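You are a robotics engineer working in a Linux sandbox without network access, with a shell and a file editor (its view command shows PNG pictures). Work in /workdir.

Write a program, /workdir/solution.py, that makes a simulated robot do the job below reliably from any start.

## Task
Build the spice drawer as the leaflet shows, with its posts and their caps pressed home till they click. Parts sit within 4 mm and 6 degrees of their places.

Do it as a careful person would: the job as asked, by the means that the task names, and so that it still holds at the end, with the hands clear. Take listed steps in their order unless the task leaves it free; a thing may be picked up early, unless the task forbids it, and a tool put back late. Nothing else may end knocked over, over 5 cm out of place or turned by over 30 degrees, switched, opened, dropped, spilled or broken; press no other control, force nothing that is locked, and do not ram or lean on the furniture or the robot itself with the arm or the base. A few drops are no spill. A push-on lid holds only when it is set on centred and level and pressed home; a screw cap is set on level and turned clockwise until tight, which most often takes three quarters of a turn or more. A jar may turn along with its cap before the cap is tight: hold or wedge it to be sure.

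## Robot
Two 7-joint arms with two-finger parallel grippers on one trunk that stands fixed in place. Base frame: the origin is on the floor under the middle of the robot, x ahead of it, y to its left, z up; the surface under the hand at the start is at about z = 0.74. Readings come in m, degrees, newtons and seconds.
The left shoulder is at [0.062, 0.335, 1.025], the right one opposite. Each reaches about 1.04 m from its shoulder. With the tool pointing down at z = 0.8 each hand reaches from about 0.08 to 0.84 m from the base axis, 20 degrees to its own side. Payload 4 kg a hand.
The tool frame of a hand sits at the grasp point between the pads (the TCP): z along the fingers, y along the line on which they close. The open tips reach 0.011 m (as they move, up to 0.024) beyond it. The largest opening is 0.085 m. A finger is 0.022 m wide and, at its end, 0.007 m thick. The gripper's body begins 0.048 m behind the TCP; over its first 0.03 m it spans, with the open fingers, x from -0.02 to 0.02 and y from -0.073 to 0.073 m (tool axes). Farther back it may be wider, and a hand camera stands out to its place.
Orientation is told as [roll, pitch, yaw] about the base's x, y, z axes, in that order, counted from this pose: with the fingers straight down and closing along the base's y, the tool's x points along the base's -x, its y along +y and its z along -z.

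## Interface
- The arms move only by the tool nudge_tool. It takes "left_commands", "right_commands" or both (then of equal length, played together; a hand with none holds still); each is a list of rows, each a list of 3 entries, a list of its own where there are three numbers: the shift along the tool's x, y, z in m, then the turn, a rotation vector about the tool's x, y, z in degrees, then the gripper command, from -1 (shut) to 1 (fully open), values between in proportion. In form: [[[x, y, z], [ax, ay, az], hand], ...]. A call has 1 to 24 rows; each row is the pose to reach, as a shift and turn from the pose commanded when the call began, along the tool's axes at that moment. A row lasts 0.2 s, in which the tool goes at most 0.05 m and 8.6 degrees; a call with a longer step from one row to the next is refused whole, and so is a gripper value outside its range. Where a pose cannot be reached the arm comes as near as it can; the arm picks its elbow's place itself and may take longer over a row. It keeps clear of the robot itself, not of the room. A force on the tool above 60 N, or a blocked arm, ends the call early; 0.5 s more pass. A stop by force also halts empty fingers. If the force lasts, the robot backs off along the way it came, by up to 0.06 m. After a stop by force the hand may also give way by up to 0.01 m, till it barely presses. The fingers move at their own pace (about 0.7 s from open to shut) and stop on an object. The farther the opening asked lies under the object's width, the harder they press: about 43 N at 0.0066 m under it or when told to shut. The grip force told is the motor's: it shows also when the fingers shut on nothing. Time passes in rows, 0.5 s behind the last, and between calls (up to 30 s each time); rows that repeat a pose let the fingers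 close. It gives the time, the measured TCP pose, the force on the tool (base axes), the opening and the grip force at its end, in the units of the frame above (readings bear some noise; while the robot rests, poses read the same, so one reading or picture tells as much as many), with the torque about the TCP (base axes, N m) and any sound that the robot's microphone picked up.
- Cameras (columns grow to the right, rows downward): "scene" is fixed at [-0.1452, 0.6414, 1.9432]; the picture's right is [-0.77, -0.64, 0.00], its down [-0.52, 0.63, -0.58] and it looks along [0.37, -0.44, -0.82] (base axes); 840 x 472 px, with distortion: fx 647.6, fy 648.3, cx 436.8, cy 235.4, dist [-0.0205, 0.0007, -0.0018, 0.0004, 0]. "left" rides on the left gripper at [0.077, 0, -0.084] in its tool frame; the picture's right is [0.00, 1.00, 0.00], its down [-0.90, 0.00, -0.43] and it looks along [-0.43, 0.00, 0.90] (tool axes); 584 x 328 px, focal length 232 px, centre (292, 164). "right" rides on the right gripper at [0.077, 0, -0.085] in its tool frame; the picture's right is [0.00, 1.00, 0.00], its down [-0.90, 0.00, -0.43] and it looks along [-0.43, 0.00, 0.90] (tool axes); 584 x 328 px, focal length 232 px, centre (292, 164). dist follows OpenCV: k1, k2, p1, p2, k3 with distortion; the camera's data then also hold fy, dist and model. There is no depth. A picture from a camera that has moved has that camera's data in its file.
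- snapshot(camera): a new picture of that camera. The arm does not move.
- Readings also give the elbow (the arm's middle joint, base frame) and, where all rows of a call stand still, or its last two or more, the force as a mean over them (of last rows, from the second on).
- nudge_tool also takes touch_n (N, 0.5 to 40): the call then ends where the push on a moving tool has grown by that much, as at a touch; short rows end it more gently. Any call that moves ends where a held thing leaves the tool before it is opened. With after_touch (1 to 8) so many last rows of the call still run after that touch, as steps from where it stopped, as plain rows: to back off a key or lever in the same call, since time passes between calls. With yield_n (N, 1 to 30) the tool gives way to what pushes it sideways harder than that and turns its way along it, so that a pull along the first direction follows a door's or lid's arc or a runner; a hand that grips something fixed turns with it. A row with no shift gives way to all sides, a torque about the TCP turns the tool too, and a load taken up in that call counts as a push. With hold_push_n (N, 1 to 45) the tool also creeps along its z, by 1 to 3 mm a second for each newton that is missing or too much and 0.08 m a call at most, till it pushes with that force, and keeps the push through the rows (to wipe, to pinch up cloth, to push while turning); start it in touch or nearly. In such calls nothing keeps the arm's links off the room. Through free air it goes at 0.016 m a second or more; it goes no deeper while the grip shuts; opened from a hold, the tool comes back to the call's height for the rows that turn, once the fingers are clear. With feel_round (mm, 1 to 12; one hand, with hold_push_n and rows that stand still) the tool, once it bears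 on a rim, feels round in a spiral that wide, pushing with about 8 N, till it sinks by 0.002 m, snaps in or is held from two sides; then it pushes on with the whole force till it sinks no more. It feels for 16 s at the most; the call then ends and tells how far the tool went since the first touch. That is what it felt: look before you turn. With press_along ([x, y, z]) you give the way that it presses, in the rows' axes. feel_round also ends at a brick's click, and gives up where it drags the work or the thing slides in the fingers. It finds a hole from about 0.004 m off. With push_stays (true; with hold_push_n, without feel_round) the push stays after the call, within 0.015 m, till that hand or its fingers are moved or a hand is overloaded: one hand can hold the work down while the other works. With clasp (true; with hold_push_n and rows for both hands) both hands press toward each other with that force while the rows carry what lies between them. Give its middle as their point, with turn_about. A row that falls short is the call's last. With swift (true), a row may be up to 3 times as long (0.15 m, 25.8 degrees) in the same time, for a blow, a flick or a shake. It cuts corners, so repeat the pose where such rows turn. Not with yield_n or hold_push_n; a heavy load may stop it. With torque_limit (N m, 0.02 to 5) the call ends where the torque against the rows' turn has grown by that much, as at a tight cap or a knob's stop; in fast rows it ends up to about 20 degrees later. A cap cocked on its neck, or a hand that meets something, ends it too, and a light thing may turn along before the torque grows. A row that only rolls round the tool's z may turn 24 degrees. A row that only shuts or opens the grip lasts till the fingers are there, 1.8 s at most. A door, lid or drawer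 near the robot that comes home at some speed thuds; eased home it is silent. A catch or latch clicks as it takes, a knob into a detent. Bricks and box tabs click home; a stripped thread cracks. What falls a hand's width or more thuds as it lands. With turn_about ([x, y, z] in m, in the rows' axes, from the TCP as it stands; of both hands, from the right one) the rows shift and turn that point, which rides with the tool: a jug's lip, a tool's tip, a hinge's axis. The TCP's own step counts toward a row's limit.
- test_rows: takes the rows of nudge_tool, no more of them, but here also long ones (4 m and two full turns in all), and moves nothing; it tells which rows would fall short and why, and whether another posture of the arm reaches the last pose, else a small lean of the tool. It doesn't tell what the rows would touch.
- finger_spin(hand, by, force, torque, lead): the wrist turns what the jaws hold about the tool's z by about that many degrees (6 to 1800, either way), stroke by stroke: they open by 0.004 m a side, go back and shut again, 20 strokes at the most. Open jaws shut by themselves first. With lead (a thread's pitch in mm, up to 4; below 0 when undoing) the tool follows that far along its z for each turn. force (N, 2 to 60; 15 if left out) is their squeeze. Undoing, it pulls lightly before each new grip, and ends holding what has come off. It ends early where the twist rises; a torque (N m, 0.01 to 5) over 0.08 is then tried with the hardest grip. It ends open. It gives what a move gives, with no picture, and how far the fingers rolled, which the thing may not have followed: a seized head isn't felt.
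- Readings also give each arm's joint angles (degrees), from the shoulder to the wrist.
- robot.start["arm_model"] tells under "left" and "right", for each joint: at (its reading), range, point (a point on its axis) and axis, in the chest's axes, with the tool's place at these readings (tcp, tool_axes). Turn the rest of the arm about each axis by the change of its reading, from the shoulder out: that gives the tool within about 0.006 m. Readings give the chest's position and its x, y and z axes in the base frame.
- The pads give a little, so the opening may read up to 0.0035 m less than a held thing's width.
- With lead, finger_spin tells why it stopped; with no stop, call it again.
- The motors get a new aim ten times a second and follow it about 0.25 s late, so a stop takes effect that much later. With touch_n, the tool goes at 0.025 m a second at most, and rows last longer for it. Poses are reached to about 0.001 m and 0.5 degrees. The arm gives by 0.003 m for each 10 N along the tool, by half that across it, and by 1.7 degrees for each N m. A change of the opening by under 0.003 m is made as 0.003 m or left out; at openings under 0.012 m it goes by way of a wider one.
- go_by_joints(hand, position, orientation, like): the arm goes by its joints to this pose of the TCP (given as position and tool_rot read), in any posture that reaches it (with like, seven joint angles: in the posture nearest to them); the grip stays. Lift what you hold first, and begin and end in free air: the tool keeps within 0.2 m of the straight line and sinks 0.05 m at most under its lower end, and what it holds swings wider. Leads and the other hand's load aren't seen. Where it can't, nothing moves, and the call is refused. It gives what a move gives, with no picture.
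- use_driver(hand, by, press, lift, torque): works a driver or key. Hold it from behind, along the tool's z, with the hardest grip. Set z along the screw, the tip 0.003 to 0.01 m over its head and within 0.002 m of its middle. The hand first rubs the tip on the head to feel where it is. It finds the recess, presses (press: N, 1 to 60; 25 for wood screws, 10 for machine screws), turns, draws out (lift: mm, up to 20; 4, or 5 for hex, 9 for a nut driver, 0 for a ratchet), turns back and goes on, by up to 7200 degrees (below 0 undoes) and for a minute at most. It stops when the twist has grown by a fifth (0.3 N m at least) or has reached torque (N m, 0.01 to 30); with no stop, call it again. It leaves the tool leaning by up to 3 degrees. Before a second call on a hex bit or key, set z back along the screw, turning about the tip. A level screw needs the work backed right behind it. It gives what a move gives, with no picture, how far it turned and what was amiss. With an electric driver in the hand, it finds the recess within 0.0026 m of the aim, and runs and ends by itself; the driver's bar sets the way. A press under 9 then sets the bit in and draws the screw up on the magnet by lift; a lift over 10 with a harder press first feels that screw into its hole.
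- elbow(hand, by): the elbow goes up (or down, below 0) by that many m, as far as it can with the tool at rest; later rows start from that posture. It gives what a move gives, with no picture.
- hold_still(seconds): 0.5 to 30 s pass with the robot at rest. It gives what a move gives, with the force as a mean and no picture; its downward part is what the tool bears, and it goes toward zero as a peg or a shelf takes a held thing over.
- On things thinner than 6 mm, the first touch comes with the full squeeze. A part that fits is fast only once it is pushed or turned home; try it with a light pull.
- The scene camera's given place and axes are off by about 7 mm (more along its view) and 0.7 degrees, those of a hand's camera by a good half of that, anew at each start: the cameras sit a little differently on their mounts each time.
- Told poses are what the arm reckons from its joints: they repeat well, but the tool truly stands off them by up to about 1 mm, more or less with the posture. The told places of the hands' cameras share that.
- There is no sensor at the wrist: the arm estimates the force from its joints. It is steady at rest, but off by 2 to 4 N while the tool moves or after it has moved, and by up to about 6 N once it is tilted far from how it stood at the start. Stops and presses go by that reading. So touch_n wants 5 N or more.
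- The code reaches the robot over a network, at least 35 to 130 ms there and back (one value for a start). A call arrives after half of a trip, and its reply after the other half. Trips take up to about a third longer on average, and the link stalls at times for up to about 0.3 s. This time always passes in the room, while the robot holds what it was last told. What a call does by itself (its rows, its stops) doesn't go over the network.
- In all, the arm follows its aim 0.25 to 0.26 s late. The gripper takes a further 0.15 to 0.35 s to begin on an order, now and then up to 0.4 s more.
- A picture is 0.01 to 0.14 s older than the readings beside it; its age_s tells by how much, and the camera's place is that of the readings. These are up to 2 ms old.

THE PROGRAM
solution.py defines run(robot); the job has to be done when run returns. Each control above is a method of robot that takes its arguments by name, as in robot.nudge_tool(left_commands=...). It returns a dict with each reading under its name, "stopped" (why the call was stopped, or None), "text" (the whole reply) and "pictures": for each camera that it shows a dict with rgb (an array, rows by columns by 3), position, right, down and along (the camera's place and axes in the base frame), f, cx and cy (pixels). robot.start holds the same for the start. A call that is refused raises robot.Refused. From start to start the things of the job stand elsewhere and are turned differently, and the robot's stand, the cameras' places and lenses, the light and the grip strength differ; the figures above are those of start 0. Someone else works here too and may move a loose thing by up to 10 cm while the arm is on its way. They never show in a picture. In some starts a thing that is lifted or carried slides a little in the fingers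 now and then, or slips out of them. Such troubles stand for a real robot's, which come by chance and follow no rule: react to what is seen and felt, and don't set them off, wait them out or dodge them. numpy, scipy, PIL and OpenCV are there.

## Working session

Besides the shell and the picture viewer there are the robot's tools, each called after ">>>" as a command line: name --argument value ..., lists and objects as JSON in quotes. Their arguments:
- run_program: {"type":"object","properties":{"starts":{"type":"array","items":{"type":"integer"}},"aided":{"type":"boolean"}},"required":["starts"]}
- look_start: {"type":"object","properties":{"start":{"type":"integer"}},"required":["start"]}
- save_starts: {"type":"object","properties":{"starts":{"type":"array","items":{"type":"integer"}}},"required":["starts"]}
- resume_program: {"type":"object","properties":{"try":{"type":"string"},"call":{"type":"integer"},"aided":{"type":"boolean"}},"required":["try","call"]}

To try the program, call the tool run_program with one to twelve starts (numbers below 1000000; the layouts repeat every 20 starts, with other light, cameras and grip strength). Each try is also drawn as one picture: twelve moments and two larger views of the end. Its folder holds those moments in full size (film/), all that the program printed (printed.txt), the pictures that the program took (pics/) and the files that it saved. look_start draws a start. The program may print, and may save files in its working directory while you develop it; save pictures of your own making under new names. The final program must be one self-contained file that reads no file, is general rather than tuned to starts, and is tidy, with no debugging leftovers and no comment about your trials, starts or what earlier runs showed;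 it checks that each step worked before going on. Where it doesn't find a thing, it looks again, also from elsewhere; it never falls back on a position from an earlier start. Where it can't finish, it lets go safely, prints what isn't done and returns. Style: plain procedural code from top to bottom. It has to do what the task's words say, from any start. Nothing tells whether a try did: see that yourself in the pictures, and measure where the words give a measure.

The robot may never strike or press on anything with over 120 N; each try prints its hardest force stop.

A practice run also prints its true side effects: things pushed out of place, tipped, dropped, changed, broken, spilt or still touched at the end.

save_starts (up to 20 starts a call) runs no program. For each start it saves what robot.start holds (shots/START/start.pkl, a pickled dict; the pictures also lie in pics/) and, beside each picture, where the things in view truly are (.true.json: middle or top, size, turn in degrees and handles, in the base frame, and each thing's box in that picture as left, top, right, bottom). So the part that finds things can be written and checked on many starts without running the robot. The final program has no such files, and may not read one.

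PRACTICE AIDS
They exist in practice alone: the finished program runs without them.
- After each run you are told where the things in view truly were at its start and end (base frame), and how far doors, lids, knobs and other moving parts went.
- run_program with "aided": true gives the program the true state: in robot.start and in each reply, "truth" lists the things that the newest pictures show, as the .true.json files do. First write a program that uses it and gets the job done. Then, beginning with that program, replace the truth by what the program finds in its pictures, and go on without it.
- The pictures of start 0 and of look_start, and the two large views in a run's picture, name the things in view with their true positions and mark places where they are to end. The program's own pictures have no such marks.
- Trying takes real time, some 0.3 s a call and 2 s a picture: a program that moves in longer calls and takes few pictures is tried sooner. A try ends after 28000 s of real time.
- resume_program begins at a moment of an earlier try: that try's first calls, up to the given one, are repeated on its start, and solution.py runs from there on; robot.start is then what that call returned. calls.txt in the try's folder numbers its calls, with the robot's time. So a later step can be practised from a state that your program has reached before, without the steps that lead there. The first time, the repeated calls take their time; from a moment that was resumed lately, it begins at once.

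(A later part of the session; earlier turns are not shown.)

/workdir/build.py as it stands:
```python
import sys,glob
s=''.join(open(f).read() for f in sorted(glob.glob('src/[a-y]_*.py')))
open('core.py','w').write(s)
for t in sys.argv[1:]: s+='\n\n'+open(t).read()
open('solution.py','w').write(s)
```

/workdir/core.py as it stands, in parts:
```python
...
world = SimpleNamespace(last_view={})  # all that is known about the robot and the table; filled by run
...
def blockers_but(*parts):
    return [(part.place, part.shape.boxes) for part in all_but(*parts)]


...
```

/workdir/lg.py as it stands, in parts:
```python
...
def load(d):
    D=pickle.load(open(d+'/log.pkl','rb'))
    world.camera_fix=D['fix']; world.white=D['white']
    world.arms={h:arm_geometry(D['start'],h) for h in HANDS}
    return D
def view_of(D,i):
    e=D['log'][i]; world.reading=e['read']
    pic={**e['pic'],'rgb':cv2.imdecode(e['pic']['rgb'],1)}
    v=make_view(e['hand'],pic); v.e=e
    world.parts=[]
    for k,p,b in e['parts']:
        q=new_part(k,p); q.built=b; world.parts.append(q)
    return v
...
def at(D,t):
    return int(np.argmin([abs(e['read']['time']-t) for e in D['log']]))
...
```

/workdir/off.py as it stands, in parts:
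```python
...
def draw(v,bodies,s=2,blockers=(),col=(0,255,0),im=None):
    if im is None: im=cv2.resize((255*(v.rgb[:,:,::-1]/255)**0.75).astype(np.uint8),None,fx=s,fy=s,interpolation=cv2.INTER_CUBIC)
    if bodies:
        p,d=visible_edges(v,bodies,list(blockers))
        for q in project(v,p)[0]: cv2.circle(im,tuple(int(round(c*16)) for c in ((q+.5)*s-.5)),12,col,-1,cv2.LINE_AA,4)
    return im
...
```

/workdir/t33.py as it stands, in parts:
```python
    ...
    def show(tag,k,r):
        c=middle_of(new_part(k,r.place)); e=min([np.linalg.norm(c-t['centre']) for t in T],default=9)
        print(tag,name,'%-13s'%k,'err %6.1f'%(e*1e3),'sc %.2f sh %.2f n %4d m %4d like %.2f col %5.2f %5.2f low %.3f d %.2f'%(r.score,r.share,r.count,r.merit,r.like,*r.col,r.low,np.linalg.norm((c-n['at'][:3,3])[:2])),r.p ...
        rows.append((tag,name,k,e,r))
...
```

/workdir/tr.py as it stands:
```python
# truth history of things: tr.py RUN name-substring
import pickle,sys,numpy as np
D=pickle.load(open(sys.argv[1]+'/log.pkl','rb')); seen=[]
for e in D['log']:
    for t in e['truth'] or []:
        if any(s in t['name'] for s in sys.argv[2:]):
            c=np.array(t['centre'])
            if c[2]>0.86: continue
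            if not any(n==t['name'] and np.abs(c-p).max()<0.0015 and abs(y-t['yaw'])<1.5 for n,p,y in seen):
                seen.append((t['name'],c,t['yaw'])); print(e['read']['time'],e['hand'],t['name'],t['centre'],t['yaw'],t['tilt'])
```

View /workdir/o.png

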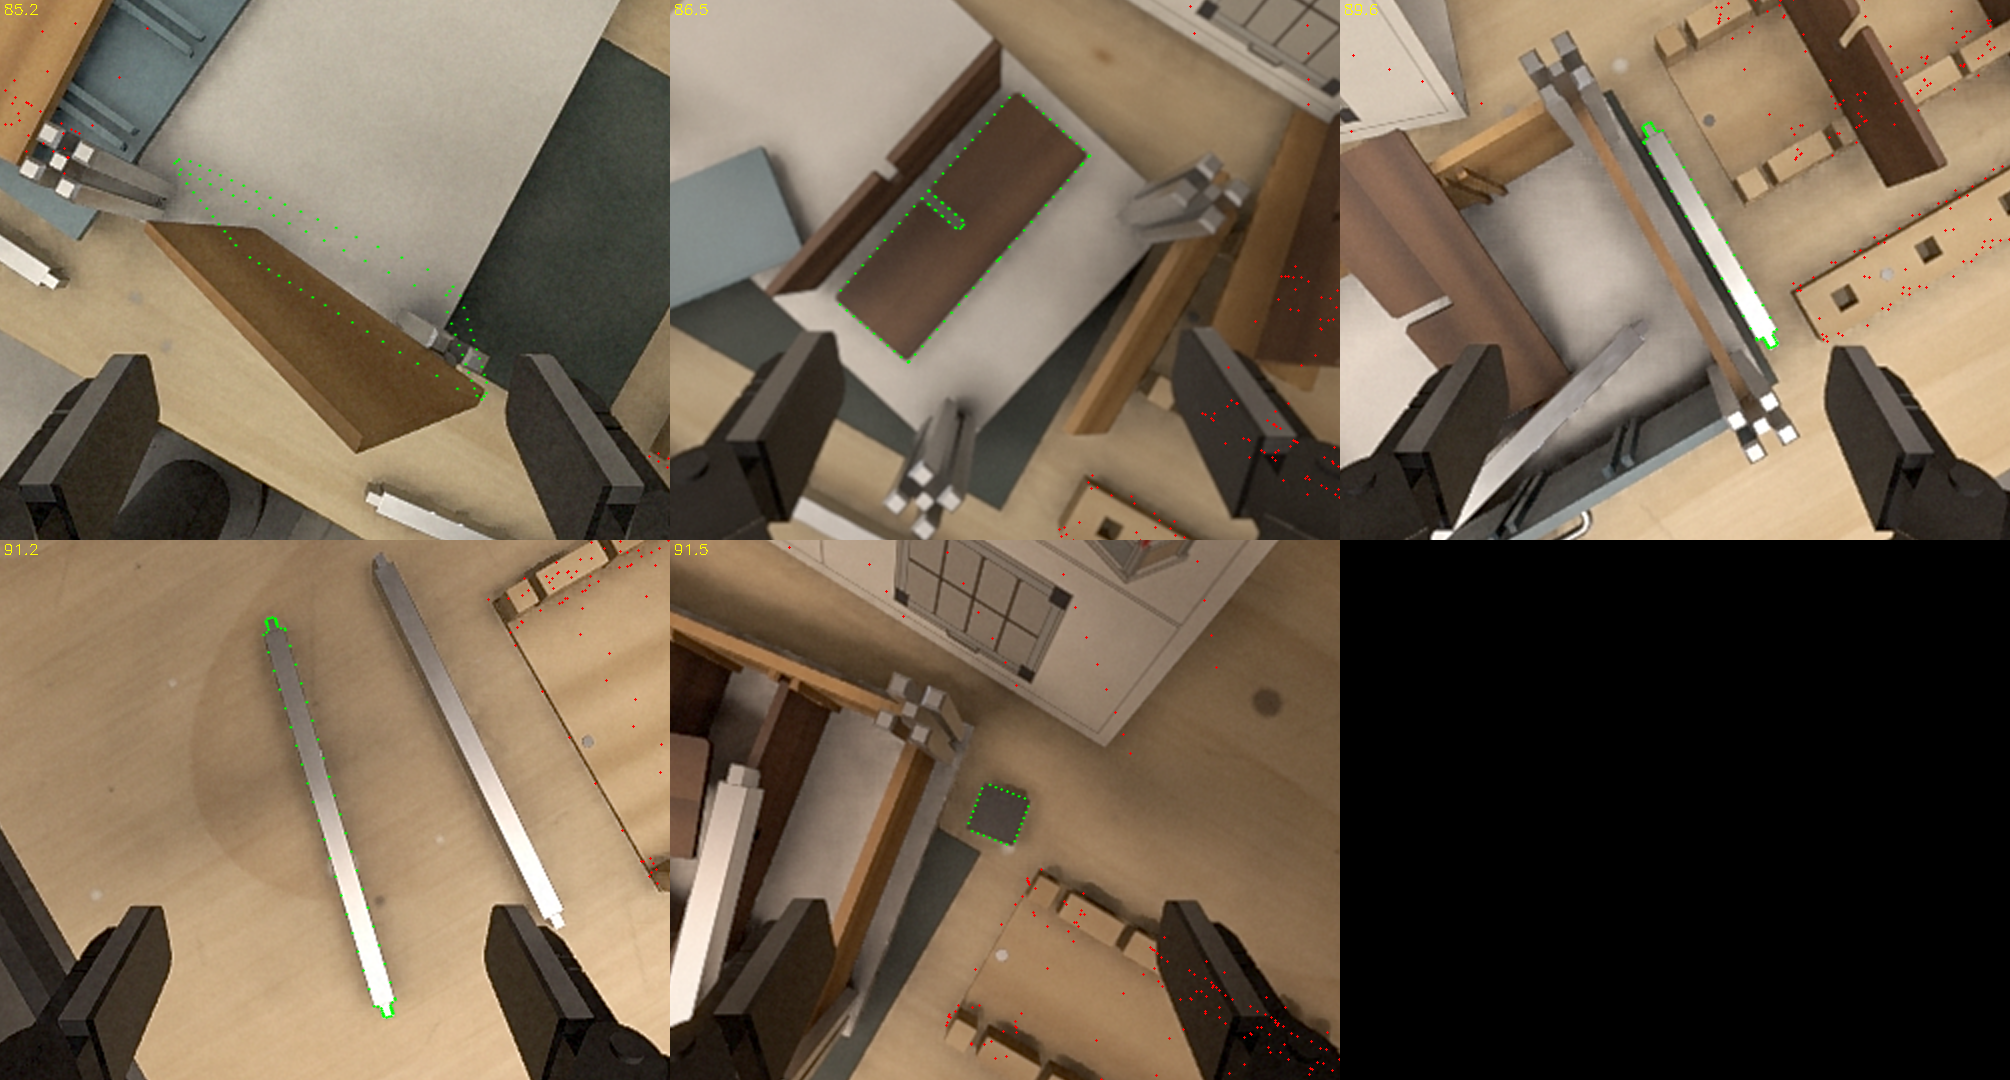

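```bash
cd /workdir; python3 build.py dbg.py; python3 -c "
import ast,builtins,sys
src=open('solution.py').read(); t=ast.parse(src)
names={n.id for n in ast.walk(t) if isinstance(n,ast.Name) and isinstance(n.ctx,ast.Load)}
defs={n.id for n in ast.walk(t) if isinstance(n,ast.Name) and isinstance(n.ctx,ast.Store)}|{n.name for n in ast.walk(t) if isinstance(n,(ast.FunctionDef,ast.ClassDef))}|{a.arg for n in ast.walk(t) if isinstance(n,ast.arguments) for a in n.args+[x for x in (n.vararg,n.kwarg) if x]}|{(a.asname or a.name) for n in ast.walk(t) if isinstance(n,(ast.Import,ast.ImportFrom)) for a in n.names}|{n.name for n in ast.walk(t) if isinstance(n,ast.ExceptHandler)}
print('undefined',names-defs-set(dir(builtins))); print('unused',{n.name for n in t.body if isinstance(n,ast.FunctionDef)}-names)
" | tee /dev/null; cat > lint.py <<'EOF'
import ast,builtins,sys
src=open('solution.py').read(); t=ast.parse(src)
names={n.id for n in ast.walk(t) if isinstance(n,ast.Name) and isinstance(n.ctx,ast.Load)}
defs={n.id for n in ast.walk(t) if isinstance(n,ast.Name) and isinstance(n.ctx,ast.Store)}|{n.name for n in ast.walk(t) if isinstance(n,(ast.FunctionDef,ast.ClassDef))}|{a.arg for n in ast.walk(t) if isinstance(n,ast.arguments) for a in n.args+[x for x in (n.vararg,n.kwarg) if x]}|{(a.asname or a.name) for n in ast.walk(t) if isinstance(n,(ast.Import,ast.ImportFrom)) for a in n.names}|{n.name for n in ast.walk(t) if isinstance(n,ast.ExceptHandler)}
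top={n.name for n in t.body if isinstance(n,ast.FunctionDef)}|{x.id for n in t.body if isinstance(n,ast.Assign) for x in ast.walk(n) if isinstance(x,ast.Name) and isinstance(x.ctx,ast.Store)}
print('undefined',names-defs-set(dir(builtins))); print('unused',top-names)
fn={n.name for n in t.body if isinstance(n,ast.FunctionDef)}
for f in t.body:
    if isinstance(f,ast.FunctionDef):
        loc={n.id for n in ast.walk(f) if isinstance(n,ast.Name) and isinstance(n.ctx,ast.Store)}|{a.arg for a in f.args.args}
        if loc&fn: print('shadow',f.name,loc&fn)
EOF
python3 lint.py
```

```text
undefined set()
unused {'run'}
undefined set()
unused {'run'}
```

>>> run_program --starts '[63,64,66,67,68,69,71,72]' --aided true

```text
start 63: the program ran to its end; ended at 1470 s after 984 calls; force stops 0; side effects: none; picture: runs/019_start63/film.png
truly, at the start (base frame, m): drawer bottom middle [0.527, 0.099, 0.751], turned -90.0 degrees; drawer front middle [0.515, 0.317, 0.777], turned 0.0 degrees; drawer back middle [0.515, 0.378, 0.777], turned -180.0 degrees; drawer side middle [0.595, -0.115, 0.777], turned 0.0 degrees; long rail middle [0.456, 0.648, 0.747], turned 46.0 degrees; short rail middle [0.329, 0.194, 0.747], turned -94.0 degrees; drawer side middle [0.595, -0.16, 0.777], turned 0.0 degrees; long rail middle [0.56, 0.491, 0.747], turned -177.0 degrees; short rail middle [0.342, 0.015, 0.747], turned -112.0 degrees; short divider middle [0.595, -0.205, 0.773], turned 0.0 degrees; short divider middle [0.595, -0.25, 0.773], turned 0.0 degrees; short divider middle [0.571, -0.332, 0.769], turned -10.0 degrees; long divider middle [0.515, 0.43, 0.773], turned 0.0 degrees; corner post middle [0.455, -0.12, 0.796], turned -90.0 degrees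; corner post middle [0.455, -0.18, 0.796], turned -90.0 degrees; corner post middle [0.455, -0.24, 0.796], turned -90.0 degrees
truly, at the end (base frame, m): drawer bottom middle [0.527, 0.099, 0.751], turned -90.0 degrees; drawer front middle [0.433, 0.1, 0.792], turned -90.0 degrees; drawer back middle [0.611, 0.099, 0.792], turned 90.0 degrees; drawer side middle [0.527, 0.234, 0.792], turned 0.0 degrees; long rail middle [0.612, 0.099, 0.832], turned 90.0 degrees; short rail middle [0.527, -0.037, 0.832], turned 180.0 degrees; drawer side middle [0.527, -0.038, 0.792], turned 0.0 degrees; long rail middle [0.441, 0.099, 0.832], turned 90.0 degrees; short rail middle [0.527, 0.235, 0.832], turned -180.0 degrees; short divider middle [0.526, 0.034, 0.788], turned 0.0 degrees; short divider middle [0.526, 0.099, 0.788], turned 0.0 degrees; short divider middle [0.526, 0.164, 0.788], turned 0.0 degrees; long divider middle [0.527, 0.099, 0.788], turned 90.0 degrees; corner post middle [0.613, 0.235, 0.799], turned -90.0 degrees; corner post middle [0.44, -0.037, 0.799], turned -90.0 degrees; corner post middle [0.441, 0.235, 0.799], turned -90.0 degrees
DONE 21

start 64: the program ran to its end; ended at 1697 s after 1097 calls; force stops 0; side effects: none; picture: runs/019_start64/film.png
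truly, at the start (base frame, m): drawer bottom middle [0.535, -0.05, 0.751], turned -90.0 degrees; drawer front middle [0.515, 0.168, 0.777], turned 0.0 degrees; drawer back middle [0.515, 0.228, 0.777], turned -180.0 degrees; drawer side middle [0.588, -0.233, 0.773], turned 1.0 degrees; long rail middle [0.478, 0.353, 0.747], turned 16.0 degrees; short rail middle [0.359, 0.041, 0.747], turned -88.0 degrees; drawer side middle [0.587, -0.31, 0.777], turned 0.0 degrees; long rail middle [0.469, 0.462, 0.747], turned -168.0 degrees; short rail middle [0.409, -0.001, 0.747], turned 90.0 degrees; short divider middle [0.595, -0.355, 0.773], turned 0.0 degrees; short divider middle [0.595, -0.4, 0.773], turned 0.0 degrees; short divider middle [0.595, -0.445, 0.773], turned 0.0 degrees; long divider middle [0.515, 0.28, 0.773], turned 0.0 degrees; corner post middle [0.455, -0.27, 0.796], turned -90.0 degrees; corner post middle [0.455, -0.33, 0.796], turned -90.0 degrees; corner post middle [0.455, -0.39, 0.796], turned -90.0 degrees
truly, at the end (base frame, m): drawer bottom middle [0.535, -0.05, 0.751], turned -90.0 degrees; drawer front middle [0.442, -0.05, 0.792], turned -90.0 degrees; drawer back middle [0.619, -0.05, 0.792], turned 90.0 degrees; drawer side middle [0.536, -0.185, 0.792], turned 0.0 degrees; long rail middle [0.621, -0.049, 0.832], turned 90.0 degrees; short rail middle [0.535, -0.185, 0.832], turned 0.0 degrees; drawer side middle [0.534, 0.087, 0.792], turned 0.0 degrees; long rail middle [0.449, -0.05, 0.832], turned 90.0 degrees; short rail middle [0.534, 0.086, 0.832], turned -180.0 degrees; short divider middle [0.535, -0.05, 0.788], turned 0.0 degrees; short divider middle [0.535, -0.115, 0.788], turned 0.0 degrees; short divider middle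 [0.534, 0.015, 0.788], turned 0.0 degrees; long divider middle [0.535, -0.05, 0.788], turned -90.0 degrees; corner post middle [0.621, 0.086, 0.799], turned -90.0 degrees; corner post middle [0.449, -0.186, 0.799], turned -89.0 degrees; corner post middle [0.621, -0.186, 0.799], turned -90.0 degrees
DONE 21

start 66: the program ran to its end; ended at 1577 s after 1029 calls; force stops 0; side effects: none; picture: runs/019_start66/film.png
truly, at the start (base frame, m): drawer bottom middle [0.679, 0.061, 0.751], turned 77.0 degrees; drawer front middle [0.615, 0.267, 0.777], turned 0.0 degrees; drawer back middle [0.615, 0.328, 0.777], turned -180.0 degrees; drawer side middle [0.69, -0.141, 0.773], turned 3.0 degrees; long rail middle [0.632, 0.435, 0.747], turned 1.0 degrees; short rail middle [0.45, 0.139, 0.747], turned 83.0 degrees; drawer side middle [0.695, -0.21, 0.777], turned 0.0 degrees; long rail middle [0.538, 0.594, 0.747], turned -54.0 degrees; short rail middle [0.474, -0.053, 0.747], turned -89.0 degrees; short divider middle [0.695, -0.255, 0.773], turned 0.0 degrees; short divider middle [0.695, -0.3, 0.773], turned 0.0 degrees; short divider middle [0.787, -0.368, 0.769], turned 21.0 degrees; long divider middle [0.615, 0.38, 0.773], turned 0.0 degrees; corner post middle [0.555, -0.17, 0.796], turned -90.0 degrees; corner post middle [0.555, -0.23, 0.796], turned -90.0 degrees; corner post middle [0.555, -0.29, 0.796], turned -90.0 degrees
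truly, at the end (base frame, m): drawer bottom middle [0.64, 0.062, 0.751], turned 78.0 degrees; drawer front middle [0.549, 0.081, 0.792], turned -102.0 degrees; drawer back middle [0.722, 0.045, 0.792], turned 78.0 degrees; drawer side middle [0.613, -0.071, 0.792], turned -12.0 degrees; long rail middle [0.557, 0.08, 0.832], turned 78.0 degrees; short rail middle [0.667, 0.195, 0.832], turned 169.0 degrees; drawer side middle [0.667, 0.194, 0.792], turned -12.0 degrees; long rail middle [0.725, 0.044, 0.832], turned -102.0 degrees; short rail middle [0.614, -0.072, 0.832], turned 168.0 degrees; short divider middle [0.628, -0.002, 0.788], turned -12.0 degrees; short divider middle [0.641, 0.061, 0.788], turned -11.0 degrees; short divider middle [0.654, 0.125, 0.788], turned -12.0 degrees; long divider middle [0.641, 0.061, 0.788], turned 79.0 degrees; corner post middle [0.752, 0.178, 0.799], turned -11.0 degrees; corner post middle [0.697, -0.089, 0.799], turned -101.0 degrees; corner post middle [0.529, -0.054, 0.799], turned -101.0 degrees
DONE 21

start 67: the program ran to its end; ended at 1615 s after 1034 calls; force stops 0; side effects: none; picture: runs/019_start67/film.png
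truly, at the start (base frame, m): drawer bottom middle [0.535, -0.1, 0.751], turned -90.0 degrees; drawer front middle [0.515, 0.117, 0.777], turned 0.0 degrees; drawer back middle [0.515, 0.178, 0.777], turned -180.0 degrees; drawer side middle [0.595, -0.315, 0.777], turned 0.0 degrees; long rail middle [0.594, 0.273, 0.747], turned -6.0 degrees; short rail middle [0.342, -0.119, 0.747], turned -99.0 degrees; drawer side middle [0.595, -0.36, 0.777], turned 0.0 degrees; long rail middle [0.58, 0.372, 0.747], turned 10.0 degrees; short rail middle [0.396, -0.17, 0.747], turned -85.0 degrees; short divider middle [0.595, -0.405, 0.773], turned 0.0 degrees; short divider middle [0.595, -0.45, 0.773], turned 0.0 degrees; short divider middle [0.554, -0.541, 0.769], turned 3.0 degrees; long divider middle [0.515, 0.23, 0.773], turned 0.0 degrees; corner post middle [0.455, -0.32, 0.796], turned -90.0 degrees; corner post middle [0.455, -0.38, 0.796], turned -90.0 degrees; corner post middle [0.455, -0.44, 0.796], turned -90.0 degrees
truly, at the end (base frame, m): drawer bottom middle [0.535, -0.1, 0.751], turned -90.0 degrees; drawer front middle [0.442, -0.1, 0.792], turned -90.0 degrees; drawer back middle [0.619, -0.1, 0.792], turned 90.0 degrees; drawer side middle [0.535, 0.037, 0.792], turned 0.0 degrees; long rail middle [0.449, -0.1, 0.832], turned -90.0 degrees; short rail middle [0.536, 0.036, 0.832], turned -180.0 degrees; drawer side middle [0.535, -0.236, 0.792], turned 0.0 degrees; long rail middle [0.622, -0.099, 0.832], turned -90.0 degrees; short rail middle [0.535, -0.236, 0.832], turned -180.0 degrees; short divider middle [0.535, -0.1, 0.788], turned 0.0 degrees; short divider middle [0.535, -0.035, 0.788], turned 0.0 degrees; short divider middle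 [0.535, -0.165, 0.788], turned 0.0 degrees; long divider middle [0.535, -0.1, 0.788], turned -90.0 degrees; corner post middle [0.621, -0.236, 0.799], turned -90.0 degrees; corner post middle [0.449, 0.036, 0.799], turned -90.0 degrees; corner post middle [0.621, 0.036, 0.799], turned -90.0 degrees
DONE 21

start 68: the program ran to its end; ended at 1972 s after 1152 calls; force stops 0; side effects: none; picture: runs/019_start68/film.png
truly, at the start (base frame, m): drawer bottom middle [0.537, -0.002, 0.751], turned -90.0 degrees; drawer front middle [0.629, 0.502, 0.773], turned 167.0 degrees; drawer back middle [0.515, 0.278, 0.777], turned -180.0 degrees; drawer side middle [0.595, -0.215, 0.777], turned 0.0 degrees; long rail middle [0.53, 0.38, 0.747], turned -3.0 degrees; short rail middle [0.356, 0.222, 0.747], turned -87.0 degrees; drawer side middle [0.595, -0.26, 0.777], turned 0.0 degrees; long rail middle [0.56, 0.426, 0.747], turned 1.0 degrees; short rail middle [0.349, 0.035, 0.747], turned -114.0 degrees; short divider middle [0.595, -0.305, 0.773], turned 0.0 degrees; short divider middle [0.595, -0.35, 0.773], turned 0.0 degrees; short divider middle [0.595, -0.395, 0.773], turned 0.0 degrees; long divider middle [0.515, 0.33, 0.773], turned 0.0 degrees; corner post middle [0.455, -0.22, 0.796], turned -90.0 degrees; corner post middle [0.455, -0.28, 0.796], turned -90.0 degrees; corner post middle [0.455, -0.34, 0.796], turned -90.0 degrees
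truly, at the end (base frame, m): drawer bottom middle [0.537, -0.002, 0.751], turned -90.0 degrees; drawer front middle [0.443, -0.001, 0.792], turned -90.0 degrees; drawer back middle [0.62, -0.001, 0.792], turned 90.0 degrees; drawer side middle [0.537, -0.137, 0.792], turned 0.0 degrees; long rail middle [0.451, -0.001, 0.832], turned -90.0 degrees; short rail middle [0.538, -0.137, 0.832], turned 0.0 degrees; drawer side middle [0.537, 0.134, 0.792], turned 0.0 degrees; long rail middle [0.623, -0.001, 0.832], turned 90.0 degrees; short rail middle [0.537, 0.134, 0.832], turned 180.0 degrees; short divider middle [0.537, -0.002, 0.788], turned 0.0 degrees; short divider middle [0.537, 0.063, 0.788], turned 0.0 degrees; short divider middle [0.537, -0.067, 0.788], turned 0.0 degrees; long divider middle [0.537, -0.002, 0.788], turned -90.0 degrees; corner post middle [0.622, 0.134, 0.799], turned -90.0 degrees; corner post middle [0.45, 0.134, 0.799], turned -90.0 degrees; corner post middle [0.623, -0.138, 0.799], turned -90.0 degrees
DONE 21

start 69: the program ran to its end; ended at 1345 s after 770 calls; force stops 0; side effects: none; picture: runs/019_start69/film.png
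truly, at the start (base frame, m): drawer bottom middle [0.635, 0.0, 0.751], turned -90.0 degrees; drawer front middle [0.615, 0.218, 0.777], turned 0.0 degrees; drawer back middle [0.615, 0.278, 0.777], turned -180.0 degrees; drawer side middle [0.699, -0.186, 0.773], turned -2.0 degrees; long rail middle [0.628, 0.426, 0.747], turned -8.0 degrees; short rail middle [0.502, 0.091, 0.747], turned -90.0 degrees; drawer side middle [0.695, -0.26, 0.777], turned 0.0 degrees; long rail middle [0.575, 0.553, 0.747], turned -13.0 degrees; short rail middle [0.475, -0.118, 0.747], turned -65.0 degrees; short divider middle [0.695, -0.305, 0.773], turned 0.0 degrees; short divider middle [0.695, -0.35, 0.773], turned 0.0 degrees; short divider middle [0.695, -0.395, 0.773], turned 0.0 degrees; long divider middle [0.615, 0.33, 0.773], turned 0.0 degrees; corner post middle [0.555, -0.22, 0.796], turned -90.0 degrees; corner post middle [0.555, -0.28, 0.796], turned -90.0 degrees; corner post middle [0.555, -0.34, 0.796], turned -90.0 degrees
truly, at the end (base frame, m): drawer bottom middle [0.635, 0.0, 0.751], turned -90.0 degrees; drawer front middle [0.542, 0.001, 0.792], turned -90.0 degrees; drawer back middle [0.719, 0.001, 0.792], turned 90.0 degrees; drawer side middle [0.635, -0.135, 0.792], turned 0.0 degrees; long rail middle [0.628, 0.426, 0.747], turned -8.0 degrees; short rail middle [0.435, 0.16, 0.747], turned -90.0 degrees; drawer side middle [0.635, 0.137, 0.792], turned 0.0 degrees; long rail middle [0.575, 0.553, 0.747], turned -13.0 degrees; short rail middle [0.475, -0.118, 0.747], turned -65.0 degrees; short divider middle [0.635, 0.002, 0.788], turned 0.0 degrees; short divider middle [0.636, 0.066, 0.788], turned 0.0 degrees; long divider middle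 [0.615, 0.33, 0.773], turned 0.0 degrees; corner post middle [0.721, 0.136, 0.799], turned -90.0 degrees; corner post middle [0.549, -0.136, 0.799], turned -90.0 degrees; corner post middle [0.721, -0.136, 0.799], turned -90.0 degrees; corner post middle [0.549, 0.136, 0.799], turned -90.0 degrees
FAILED RuntimeError('no short divider can be brought to its place') 11

start 71: the program ran to its end; ended at 1634 s after 1035 calls; force stops 0; side effects: none; picture: runs/019_start71/film.png
truly, at the start (base frame, m): drawer bottom middle [0.688, -0.031, 0.751], turned -82.0 degrees; drawer front middle [0.615, 0.168, 0.777], turned 0.0 degrees; drawer back middle [0.615, 0.228, 0.777], turned -180.0 degrees; drawer side middle [0.695, -0.265, 0.777], turned 0.0 degrees; long rail middle [0.654, 0.362, 0.747], turned -4.0 degrees; short rail middle [0.473, 0.043, 0.747], turned -122.0 degrees; drawer side middle [0.695, -0.235, 0.773], turned 0.0 degrees; long rail middle [0.656, 0.461, 0.747], turned 167.0 degrees; short rail middle [0.481, -0.159, 0.747], turned -82.0 degrees; short divider middle [0.695, -0.355, 0.773], turned 0.0 degrees; short divider middle [0.695, -0.4, 0.773], turned 0.0 degrees; short divider middle [0.695, -0.445, 0.773], turned 0.0 degrees; long divider middle [0.615, 0.28, 0.773], turned 0.0 degrees; corner post middle [0.555, -0.27, 0.796], turned -90.0 degrees; corner post middle [0.555, -0.33, 0.796], turned -90.0 degrees; corner post middle [0.555, -0.39, 0.796], turned -90.0 degrees
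truly, at the end (base frame, m): drawer bottom middle [0.688, -0.031, 0.751], turned -82.0 degrees; drawer front middle [0.595, -0.044, 0.792], turned -82.0 degrees; drawer back middle [0.771, -0.019, 0.792], turned 98.0 degrees; drawer side middle [0.708, -0.165, 0.792], turned 8.0 degrees; long rail middle [0.774, -0.02, 0.832], turned -82.0 degrees; short rail middle [0.708, -0.165, 0.832], turned -172.0 degrees; drawer side middle [0.669, 0.104, 0.792], turned 8.0 degrees; long rail middle [0.604, -0.043, 0.832], turned 98.0 degrees; short rail middle [0.67, 0.104, 0.832], turned -172.0 degrees; short divider middle [0.679, 0.034, 0.788], turned 8.0 degrees; short divider middle [0.697, -0.095, 0.788], turned 8.0 degrees; short divider middle [0.688, -0.03, 0.788], turned 8.0 degrees; long divider middle [0.688, -0.03, 0.788], turned -82.0 degrees; corner post middle [0.754, 0.116, 0.799], turned -82.0 degrees; corner post middle [0.584, 0.091, 0.799], turned -82.0 degrees; corner post middle [0.793, -0.153, 0.799], turned -172.0 degrees
DONE 21

start 72: the program ran to its end; ended at 1709 s after 1053 calls; force stops 0; side effects: none; picture: runs/019_start72/film.png
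truly, at the start (base frame, m): drawer bottom middle [0.635, -0.05, 0.751], turned -90.0 degrees; drawer front middle [0.615, 0.168, 0.777], turned 0.0 degrees; drawer back middle [0.615, 0.228, 0.777], turned -180.0 degrees; drawer side middle [0.695, -0.265, 0.777], turned 0.0 degrees; long rail middle [0.622, 0.33, 0.747], turned 2.0 degrees; short rail middle [0.477, -0.021, 0.747], turned -80.0 degrees; drawer side middle [0.702, -0.309, 0.777], turned 0.0 degrees; long rail middle [0.722, 0.427, 0.747], turned 1.0 degrees; short rail middle [0.453, -0.276, 0.747], turned 101.0 degrees; short divider middle [0.695, -0.355, 0.773], turned 0.0 degrees; short divider middle [0.695, -0.4, 0.773], turned 0.0 degrees; short divider middle [0.695, -0.445, 0.773], turned 0.0 degrees; long divider middle [0.615, 0.28, 0.773], turned 0.0 degrees; corner post middle [0.555, -0.27, 0.796], turned -90.0 degrees; corner post middle [0.555, -0.33, 0.796], turned -90.0 degrees; corner post middle [0.555, -0.39, 0.796], turned -90.0 degrees
truly, at the end (base frame, m): drawer bottom middle [0.635, -0.049, 0.751], turned -90.0 degrees; drawer front middle [0.542, -0.049, 0.792], turned -90.0 degrees; drawer back middle [0.719, -0.049, 0.792], turned 90.0 degrees; drawer side middle [0.635, -0.185, 0.792], turned 0.0 degrees; long rail middle [0.55, -0.05, 0.832], turned 90.0 degrees; short rail middle [0.635, -0.185, 0.832], turned 0.0 degrees; drawer side middle [0.636, 0.087, 0.792], turned 0.0 degrees; long rail middle [0.721, -0.05, 0.832], turned -90.0 degrees; short rail middle [0.635, 0.087, 0.832], turned 180.0 degrees; short divider middle [0.635, -0.049, 0.788], turned 0.0 degrees; short divider middle [0.636, -0.114, 0.788], turned 0.0 degrees; short divider middle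 [0.635, 0.016, 0.788], turned 0.0 degrees; long divider middle [0.636, -0.05, 0.788], turned 90.0 degrees; corner post middle [0.721, 0.087, 0.799], turned -90.0 degrees; corner post middle [0.55, -0.186, 0.799], turned -90.0 degrees; corner post middle [0.722, -0.185, 0.799], turned -90.0 degrees
DONE 21
```

```bash
cd /workdir; for d in runs/019_*; do echo "== $d"; grep -E "TROUBLE|NOTE|park|HANDOVER|taken|candidate|Error" $d/debug.txt | cut -c1-170 | head -24; done
```

```text
== runs/019_start63
== runs/019_start64
 155.1 park short rail left 5.536 [ 0.41 -0.  ] [0.69 0.35] -45.0
 628.8 TROUBLE the back has slipped out [0.52 0.23 0.85]
 662.5   candidate back 0.386 0.721 [0.52 0.23 0.78] [-0. -0.  1.]
 662.5   candidate back 0.386 0.72 [0.52 0.23 0.78] [-0. -0.  1.]
 662.5   candidate back 0.386 0.721 [0.52 0.23 0.78] [-0. -0.  1.]
 662.5   candidate back 0.028 0.672 [0.76 0.08 0.77] [ 0.01 -0.69  0.72]
 662.5 NOTE found back [0.52 0.23 0.78] [-0. -0.  1.] 179.81
1102.6 NOTE gone 0.701 0.031
1102.6 TROUBLE the long rail is not where it was [0.48 0.35 0.75]
1128.1   candidate long rail 0.349 0.808 [0.52 0.41 0.75] [0.   0.07 1.  ]
1128.1   candidate long rail 0.356 0.821 [0.52 0.41 0.75] [0.   0.06 1.  ]
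1128.1   candidate long rail 0.356 0.821 [0.52 0.41 0.75] [0.   0.06 1.  ]
1128.1   candidate long rail 0.282 0.579 [0.5  0.4  0.75] [0.   0.07 1.  ]
1128.1 NOTE found long rail [0.52 0.41 0.75] [0.   0.06 1.  ] 15.939
1262.8 TROUBLE the short rail has slipped out [0.68 0.32 0.88]
1308.2   candidate short rail 0.398 0.777 [0.69 0.33 0.75] [ 0.   -0.04  1.  ]
1308.2   candidate short rail 0.399 0.78 [0.69 0.33 0.75] [ 0.   -0.04  1.  ]
1308.2   candidate short rail 0.41 0.801 [0.69 0.33 0.75] [-0.   -0.03  1.  ]
1308.2   candidate short rail 0.317 0.661 [0.69 0.33 0.75] [ 0.   -0.32  0.95]
1308.2 NOTE found short rail [0.69 0.33 0.75] [-0.   -0.03  1.  ] 138.55
== runs/019_start66
== runs/019_start67
 172.5 park short rail right 1.131 [ 0.4  -0.17] [0.34 0.1 ] 90.0
1053.6 NOTE gone 0.777 0.147
1053.6 TROUBLE the long rail is not where it was [0.58 0.37 0.75]
1089.9   candidate long rail 0.46 0.797 [0.53 0.35 0.75] [ 0.01 -0.03  1.  ]
1089.9   candidate long rail 0.458 0.795 [0.53 0.35 0.75] [ 0.01 -0.03  1.  ]
1089.9   candidate long rail 0.456 0.791 [0.53 0.35 0.75] [ 0.01 -0.02  1.  ]
1089.9   candidate long rail 0.459 0.796 [0.53 0.35 0.75] [ 0.01 -0.03  1.  ]
1089.9 NOTE found long rail [0.53 0.35 0.75] [ 0.01 -0.03  1.  ] 10.064
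== runs/019_start68
 361.8 TROUBLE the post has slipped out [ 0.46 -0.4   0.87]
 393.8   candidate post 0.197 0.713 [ 0.46 -0.4   0.8 ] [-0.  0.  1.]
 393.8   candidate post 0.09 0.481 [ 0.46 -0.4   0.79] [-0.02  0.    1.  ]
 393.8   candidate post 0.116 0.576 [ 0.46 -0.4   0.8 ] [ 0.02 -0.06  1.  ]
 393.8   candidate post 0.019 0.301 [ 0.58 -0.32  0.75] [ 0.11 -0.99  0.03]
 393.8 NOTE found post [ 0.46 -0.4   0.8 ] [-0.  0.  1.] 89.526
 803.2 TROUBLE the side has slipped out [ 0.6  -0.26  0.86]
 845.5   candidate side 0.432 0.886 [ 0.59 -0.26  0.78] [0.01 0.01 1.  ]
 845.5   candidate side 0.415 0.896 [ 0.59 -0.26  0.78] [ 0.01 -0.    1.  ]
 845.5   candidate side 0.433 0.888 [ 0.59 -0.26  0.78] [0.01 0.01 1.  ]
 845.5   candidate side 0.417 0.901 [ 0.59 -0.26  0.78] [ 0.01 -0.    1.  ]
 845.5 NOTE found side [ 0.59 -0.26  0.78] [0.01 0.01 1.  ] 0.084
 887.2 TROUBLE the side has slipped out [ 0.59 -0.26  0.85]
 930.0   candidate side 0.431 0.87 [ 0.59 -0.26  0.78] [0.   0.01 1.  ]
 930.0   candidate side 0.428 0.865 [ 0.59 -0.26  0.78] [0.   0.01 1.  ]
 930.0   candidate side 0.43 0.868 [ 0.59 -0.26  0.78] [0.   0.01 1.  ]
 930.0   candidate side 0.428 0.865 [ 0.59 -0.26  0.78] [0.   0.01 1.  ]
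 930.0 NOTE found side [ 0.59 -0.26  0.78] [0.   0.01 1.  ] 0.094
1025.1 TROUBLE the side has slipped out [ 0.6  -0.22  0.85]
1069.8   candidate side 0.45 0.867 [ 0.6  -0.21  0.78] [0.   0.01 1.  ]
1069.8   candidate side 0.451 0.868 [ 0.6  -0.21  0.78] [0.   0.01 1.  ]
1069.8   candidate side 0.451 0.868 [ 0.6  -0.21  0.78] [0.   0.01 1.  ]
1069.8   candidate side 0.205 0.65 [ 0.6  -0.21  0.78] [0.   0.23 0.97]
1069.8 NOTE found side [ 0.6  -0.21  0.78] [0.   0.01 1.  ] 0.01
== runs/019_start69
 153.1 park short rail right 1.604 [0.5  0.09] [0.43 0.16] -90.0
 917.6 TROUBLE the short divider has slipped out [ 0.67 -0.15  0.9 ]
 955.0   candidate short divider 0.213 0.59 [ 0.66 -0.18  0.77] [0.01 0.98 0.21]
 955.0   candidate short divider 0.216 0.596 [ 0.66 -0.18  0.77] [0.01 0.98 0.2 ]
 955.0   candidate short divider 0.09 0.436 [ 0.55 -0.24  0.75] [0.03 0.99 0.14]
 955.0   candidate short divider 0.132 0.598 [ 0.74 -0.05  0.77] [-0.04  0.09 -0.99]
 955.0 NOTE found short divider [ 0.66 -0.18  0.77] [0.01 0.98 0.2 ] -0.269
1020.2 TROUBLE no short divider can be brought to its place [ 0.64 -0.    0.76]
1061.6 TROUBLE no short divider can be brought to its place [ 0.64 -0.    0.76]
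1106.3 TROUBLE no short divider can be brought to its place [ 0.64 -0.    0.76]
1150.8 TROUBLE no short divider can be brought to its place [ 0.64 -0.    0.76]
1195.4 TROUBLE no short divider can be brought to its place [ 0.64 -0.    0.76]
1240.0 TROUBLE no short divider can be brought to its place [ 0.64 -0.    0.76]
1284.4 TROUBLE no short divider can be brought to its place [ 0.64 -0.    0.76]
1328.9 TROUBLE no short divider can be brought to its place [ 0.64 -0.    0.76]
    raise RuntimeError(reason)
RuntimeError: no short divider can be brought to its place
== runs/019_start71
1104.5 TROUBLE the long rail has slipped out [0.66 0.46 0.86]
1144.1   candidate long rail 0.529 0.868 [0.66 0.46 0.75] [ 0.   -0.01  1.  ]
1144.1   candidate long rail 0.526 0.866 [0.66 0.46 0.75] [ 0.   -0.02  1.  ]
1144.1   candidate long rail 0.527 0.868 [0.66 0.46 0.75] [ 0.   -0.02  1.  ]
1144.1   candidate long rail 0.527 0.867 [0.66 0.46 0.75] [ 0.   -0.02  1.  ]
1144.1 NOTE found long rail [0.66 0.46 0.75] [ 0.   -0.01  1.  ] 165.987
== runs/019_start72
1296.9 NOTE gone 0.645 0.095
1296.9 TROUBLE the short rail is not where it was [ 0.48 -0.02  0.75]
1335.1   candidate short rail 0.392 0.807 [0.48 0.05 0.75] [-0.   -0.03  1.  ]
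1335.1   candidate short rail 0.392 0.804 [0.48 0.05 0.75] [-0.   -0.03  1.  ]
1335.1   candidate short rail 0.396 0.812 [0.48 0.05 0.75] [-0.   -0.03  1.  ]
1335.1   candidate short rail 0.394 0.808 [0.48 0.05 0.75] [-0.   -0.03  1.  ]
1335.1 NOTE found short rail [0.48 0.05 0.75] [-0.   -0.03  1.  ] 100.804
```

```bash
cd /workdir; cat > show.py <<'EOF'
# show.py RUN time [time..]: views near these times with known parts drawn
from lg import *
D=load(sys.argv[1]); ims=[]
for t in sys.argv[2:]:
    i=int(t[1:]) if t[0]=='#' else at(D,float(t)); v=view_of(D,i)
    im=draw(v,[(p.shape,p.place) for p in world.parts if not p.built],2,blockers_but())
    im=cv2.resize(im,None,fx=.75,fy=.75,interpolation=cv2.INTER_AREA); cv2.putText(im,'#%d %.1f %s'%(i,v.e['read']['time'],v.hand),(3,14),0,0.5,(0,255,255),1); ims.append(im)
ims+=[ims[0]*0]*(len(ims)%2)
cv2.imwrite('o.png',np.vstack([np.hstack(ims[i:i+2]) for i in range(0,len(ims),2)]))
EOF
python3 show.py runs/019_start69 1025 1036 1046 1056; python3 tr.py runs/019_start69 "short div" | tail -5; grep CK runs/019_start69/debug.txt | tail -12
```

```text
885.0 right short divider [0.636, 0.066, 0.788] 0.0 1
937.1 right short divider [0.659, -0.185, 0.757] 0.0 57
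1005.0 right short divider [0.635, 0.001, 0.846] 0.0 1
1006.6 right short divider [0.635, 0.001, 0.84] 0.0 1
1011.6 right short divider [0.635, 0.001, 0.788] 0.0 1
CK 467 787.2
CK 505 839.1
CK 545 893.6
CK 581 955.0
CK 619 1020.2
CK 641 1061.6
CK 662 1106.3
CK 683 1150.8
CK 704 1195.4
CK 725 1240.0
CK 746 1284.4
CK 767 1328.9
```

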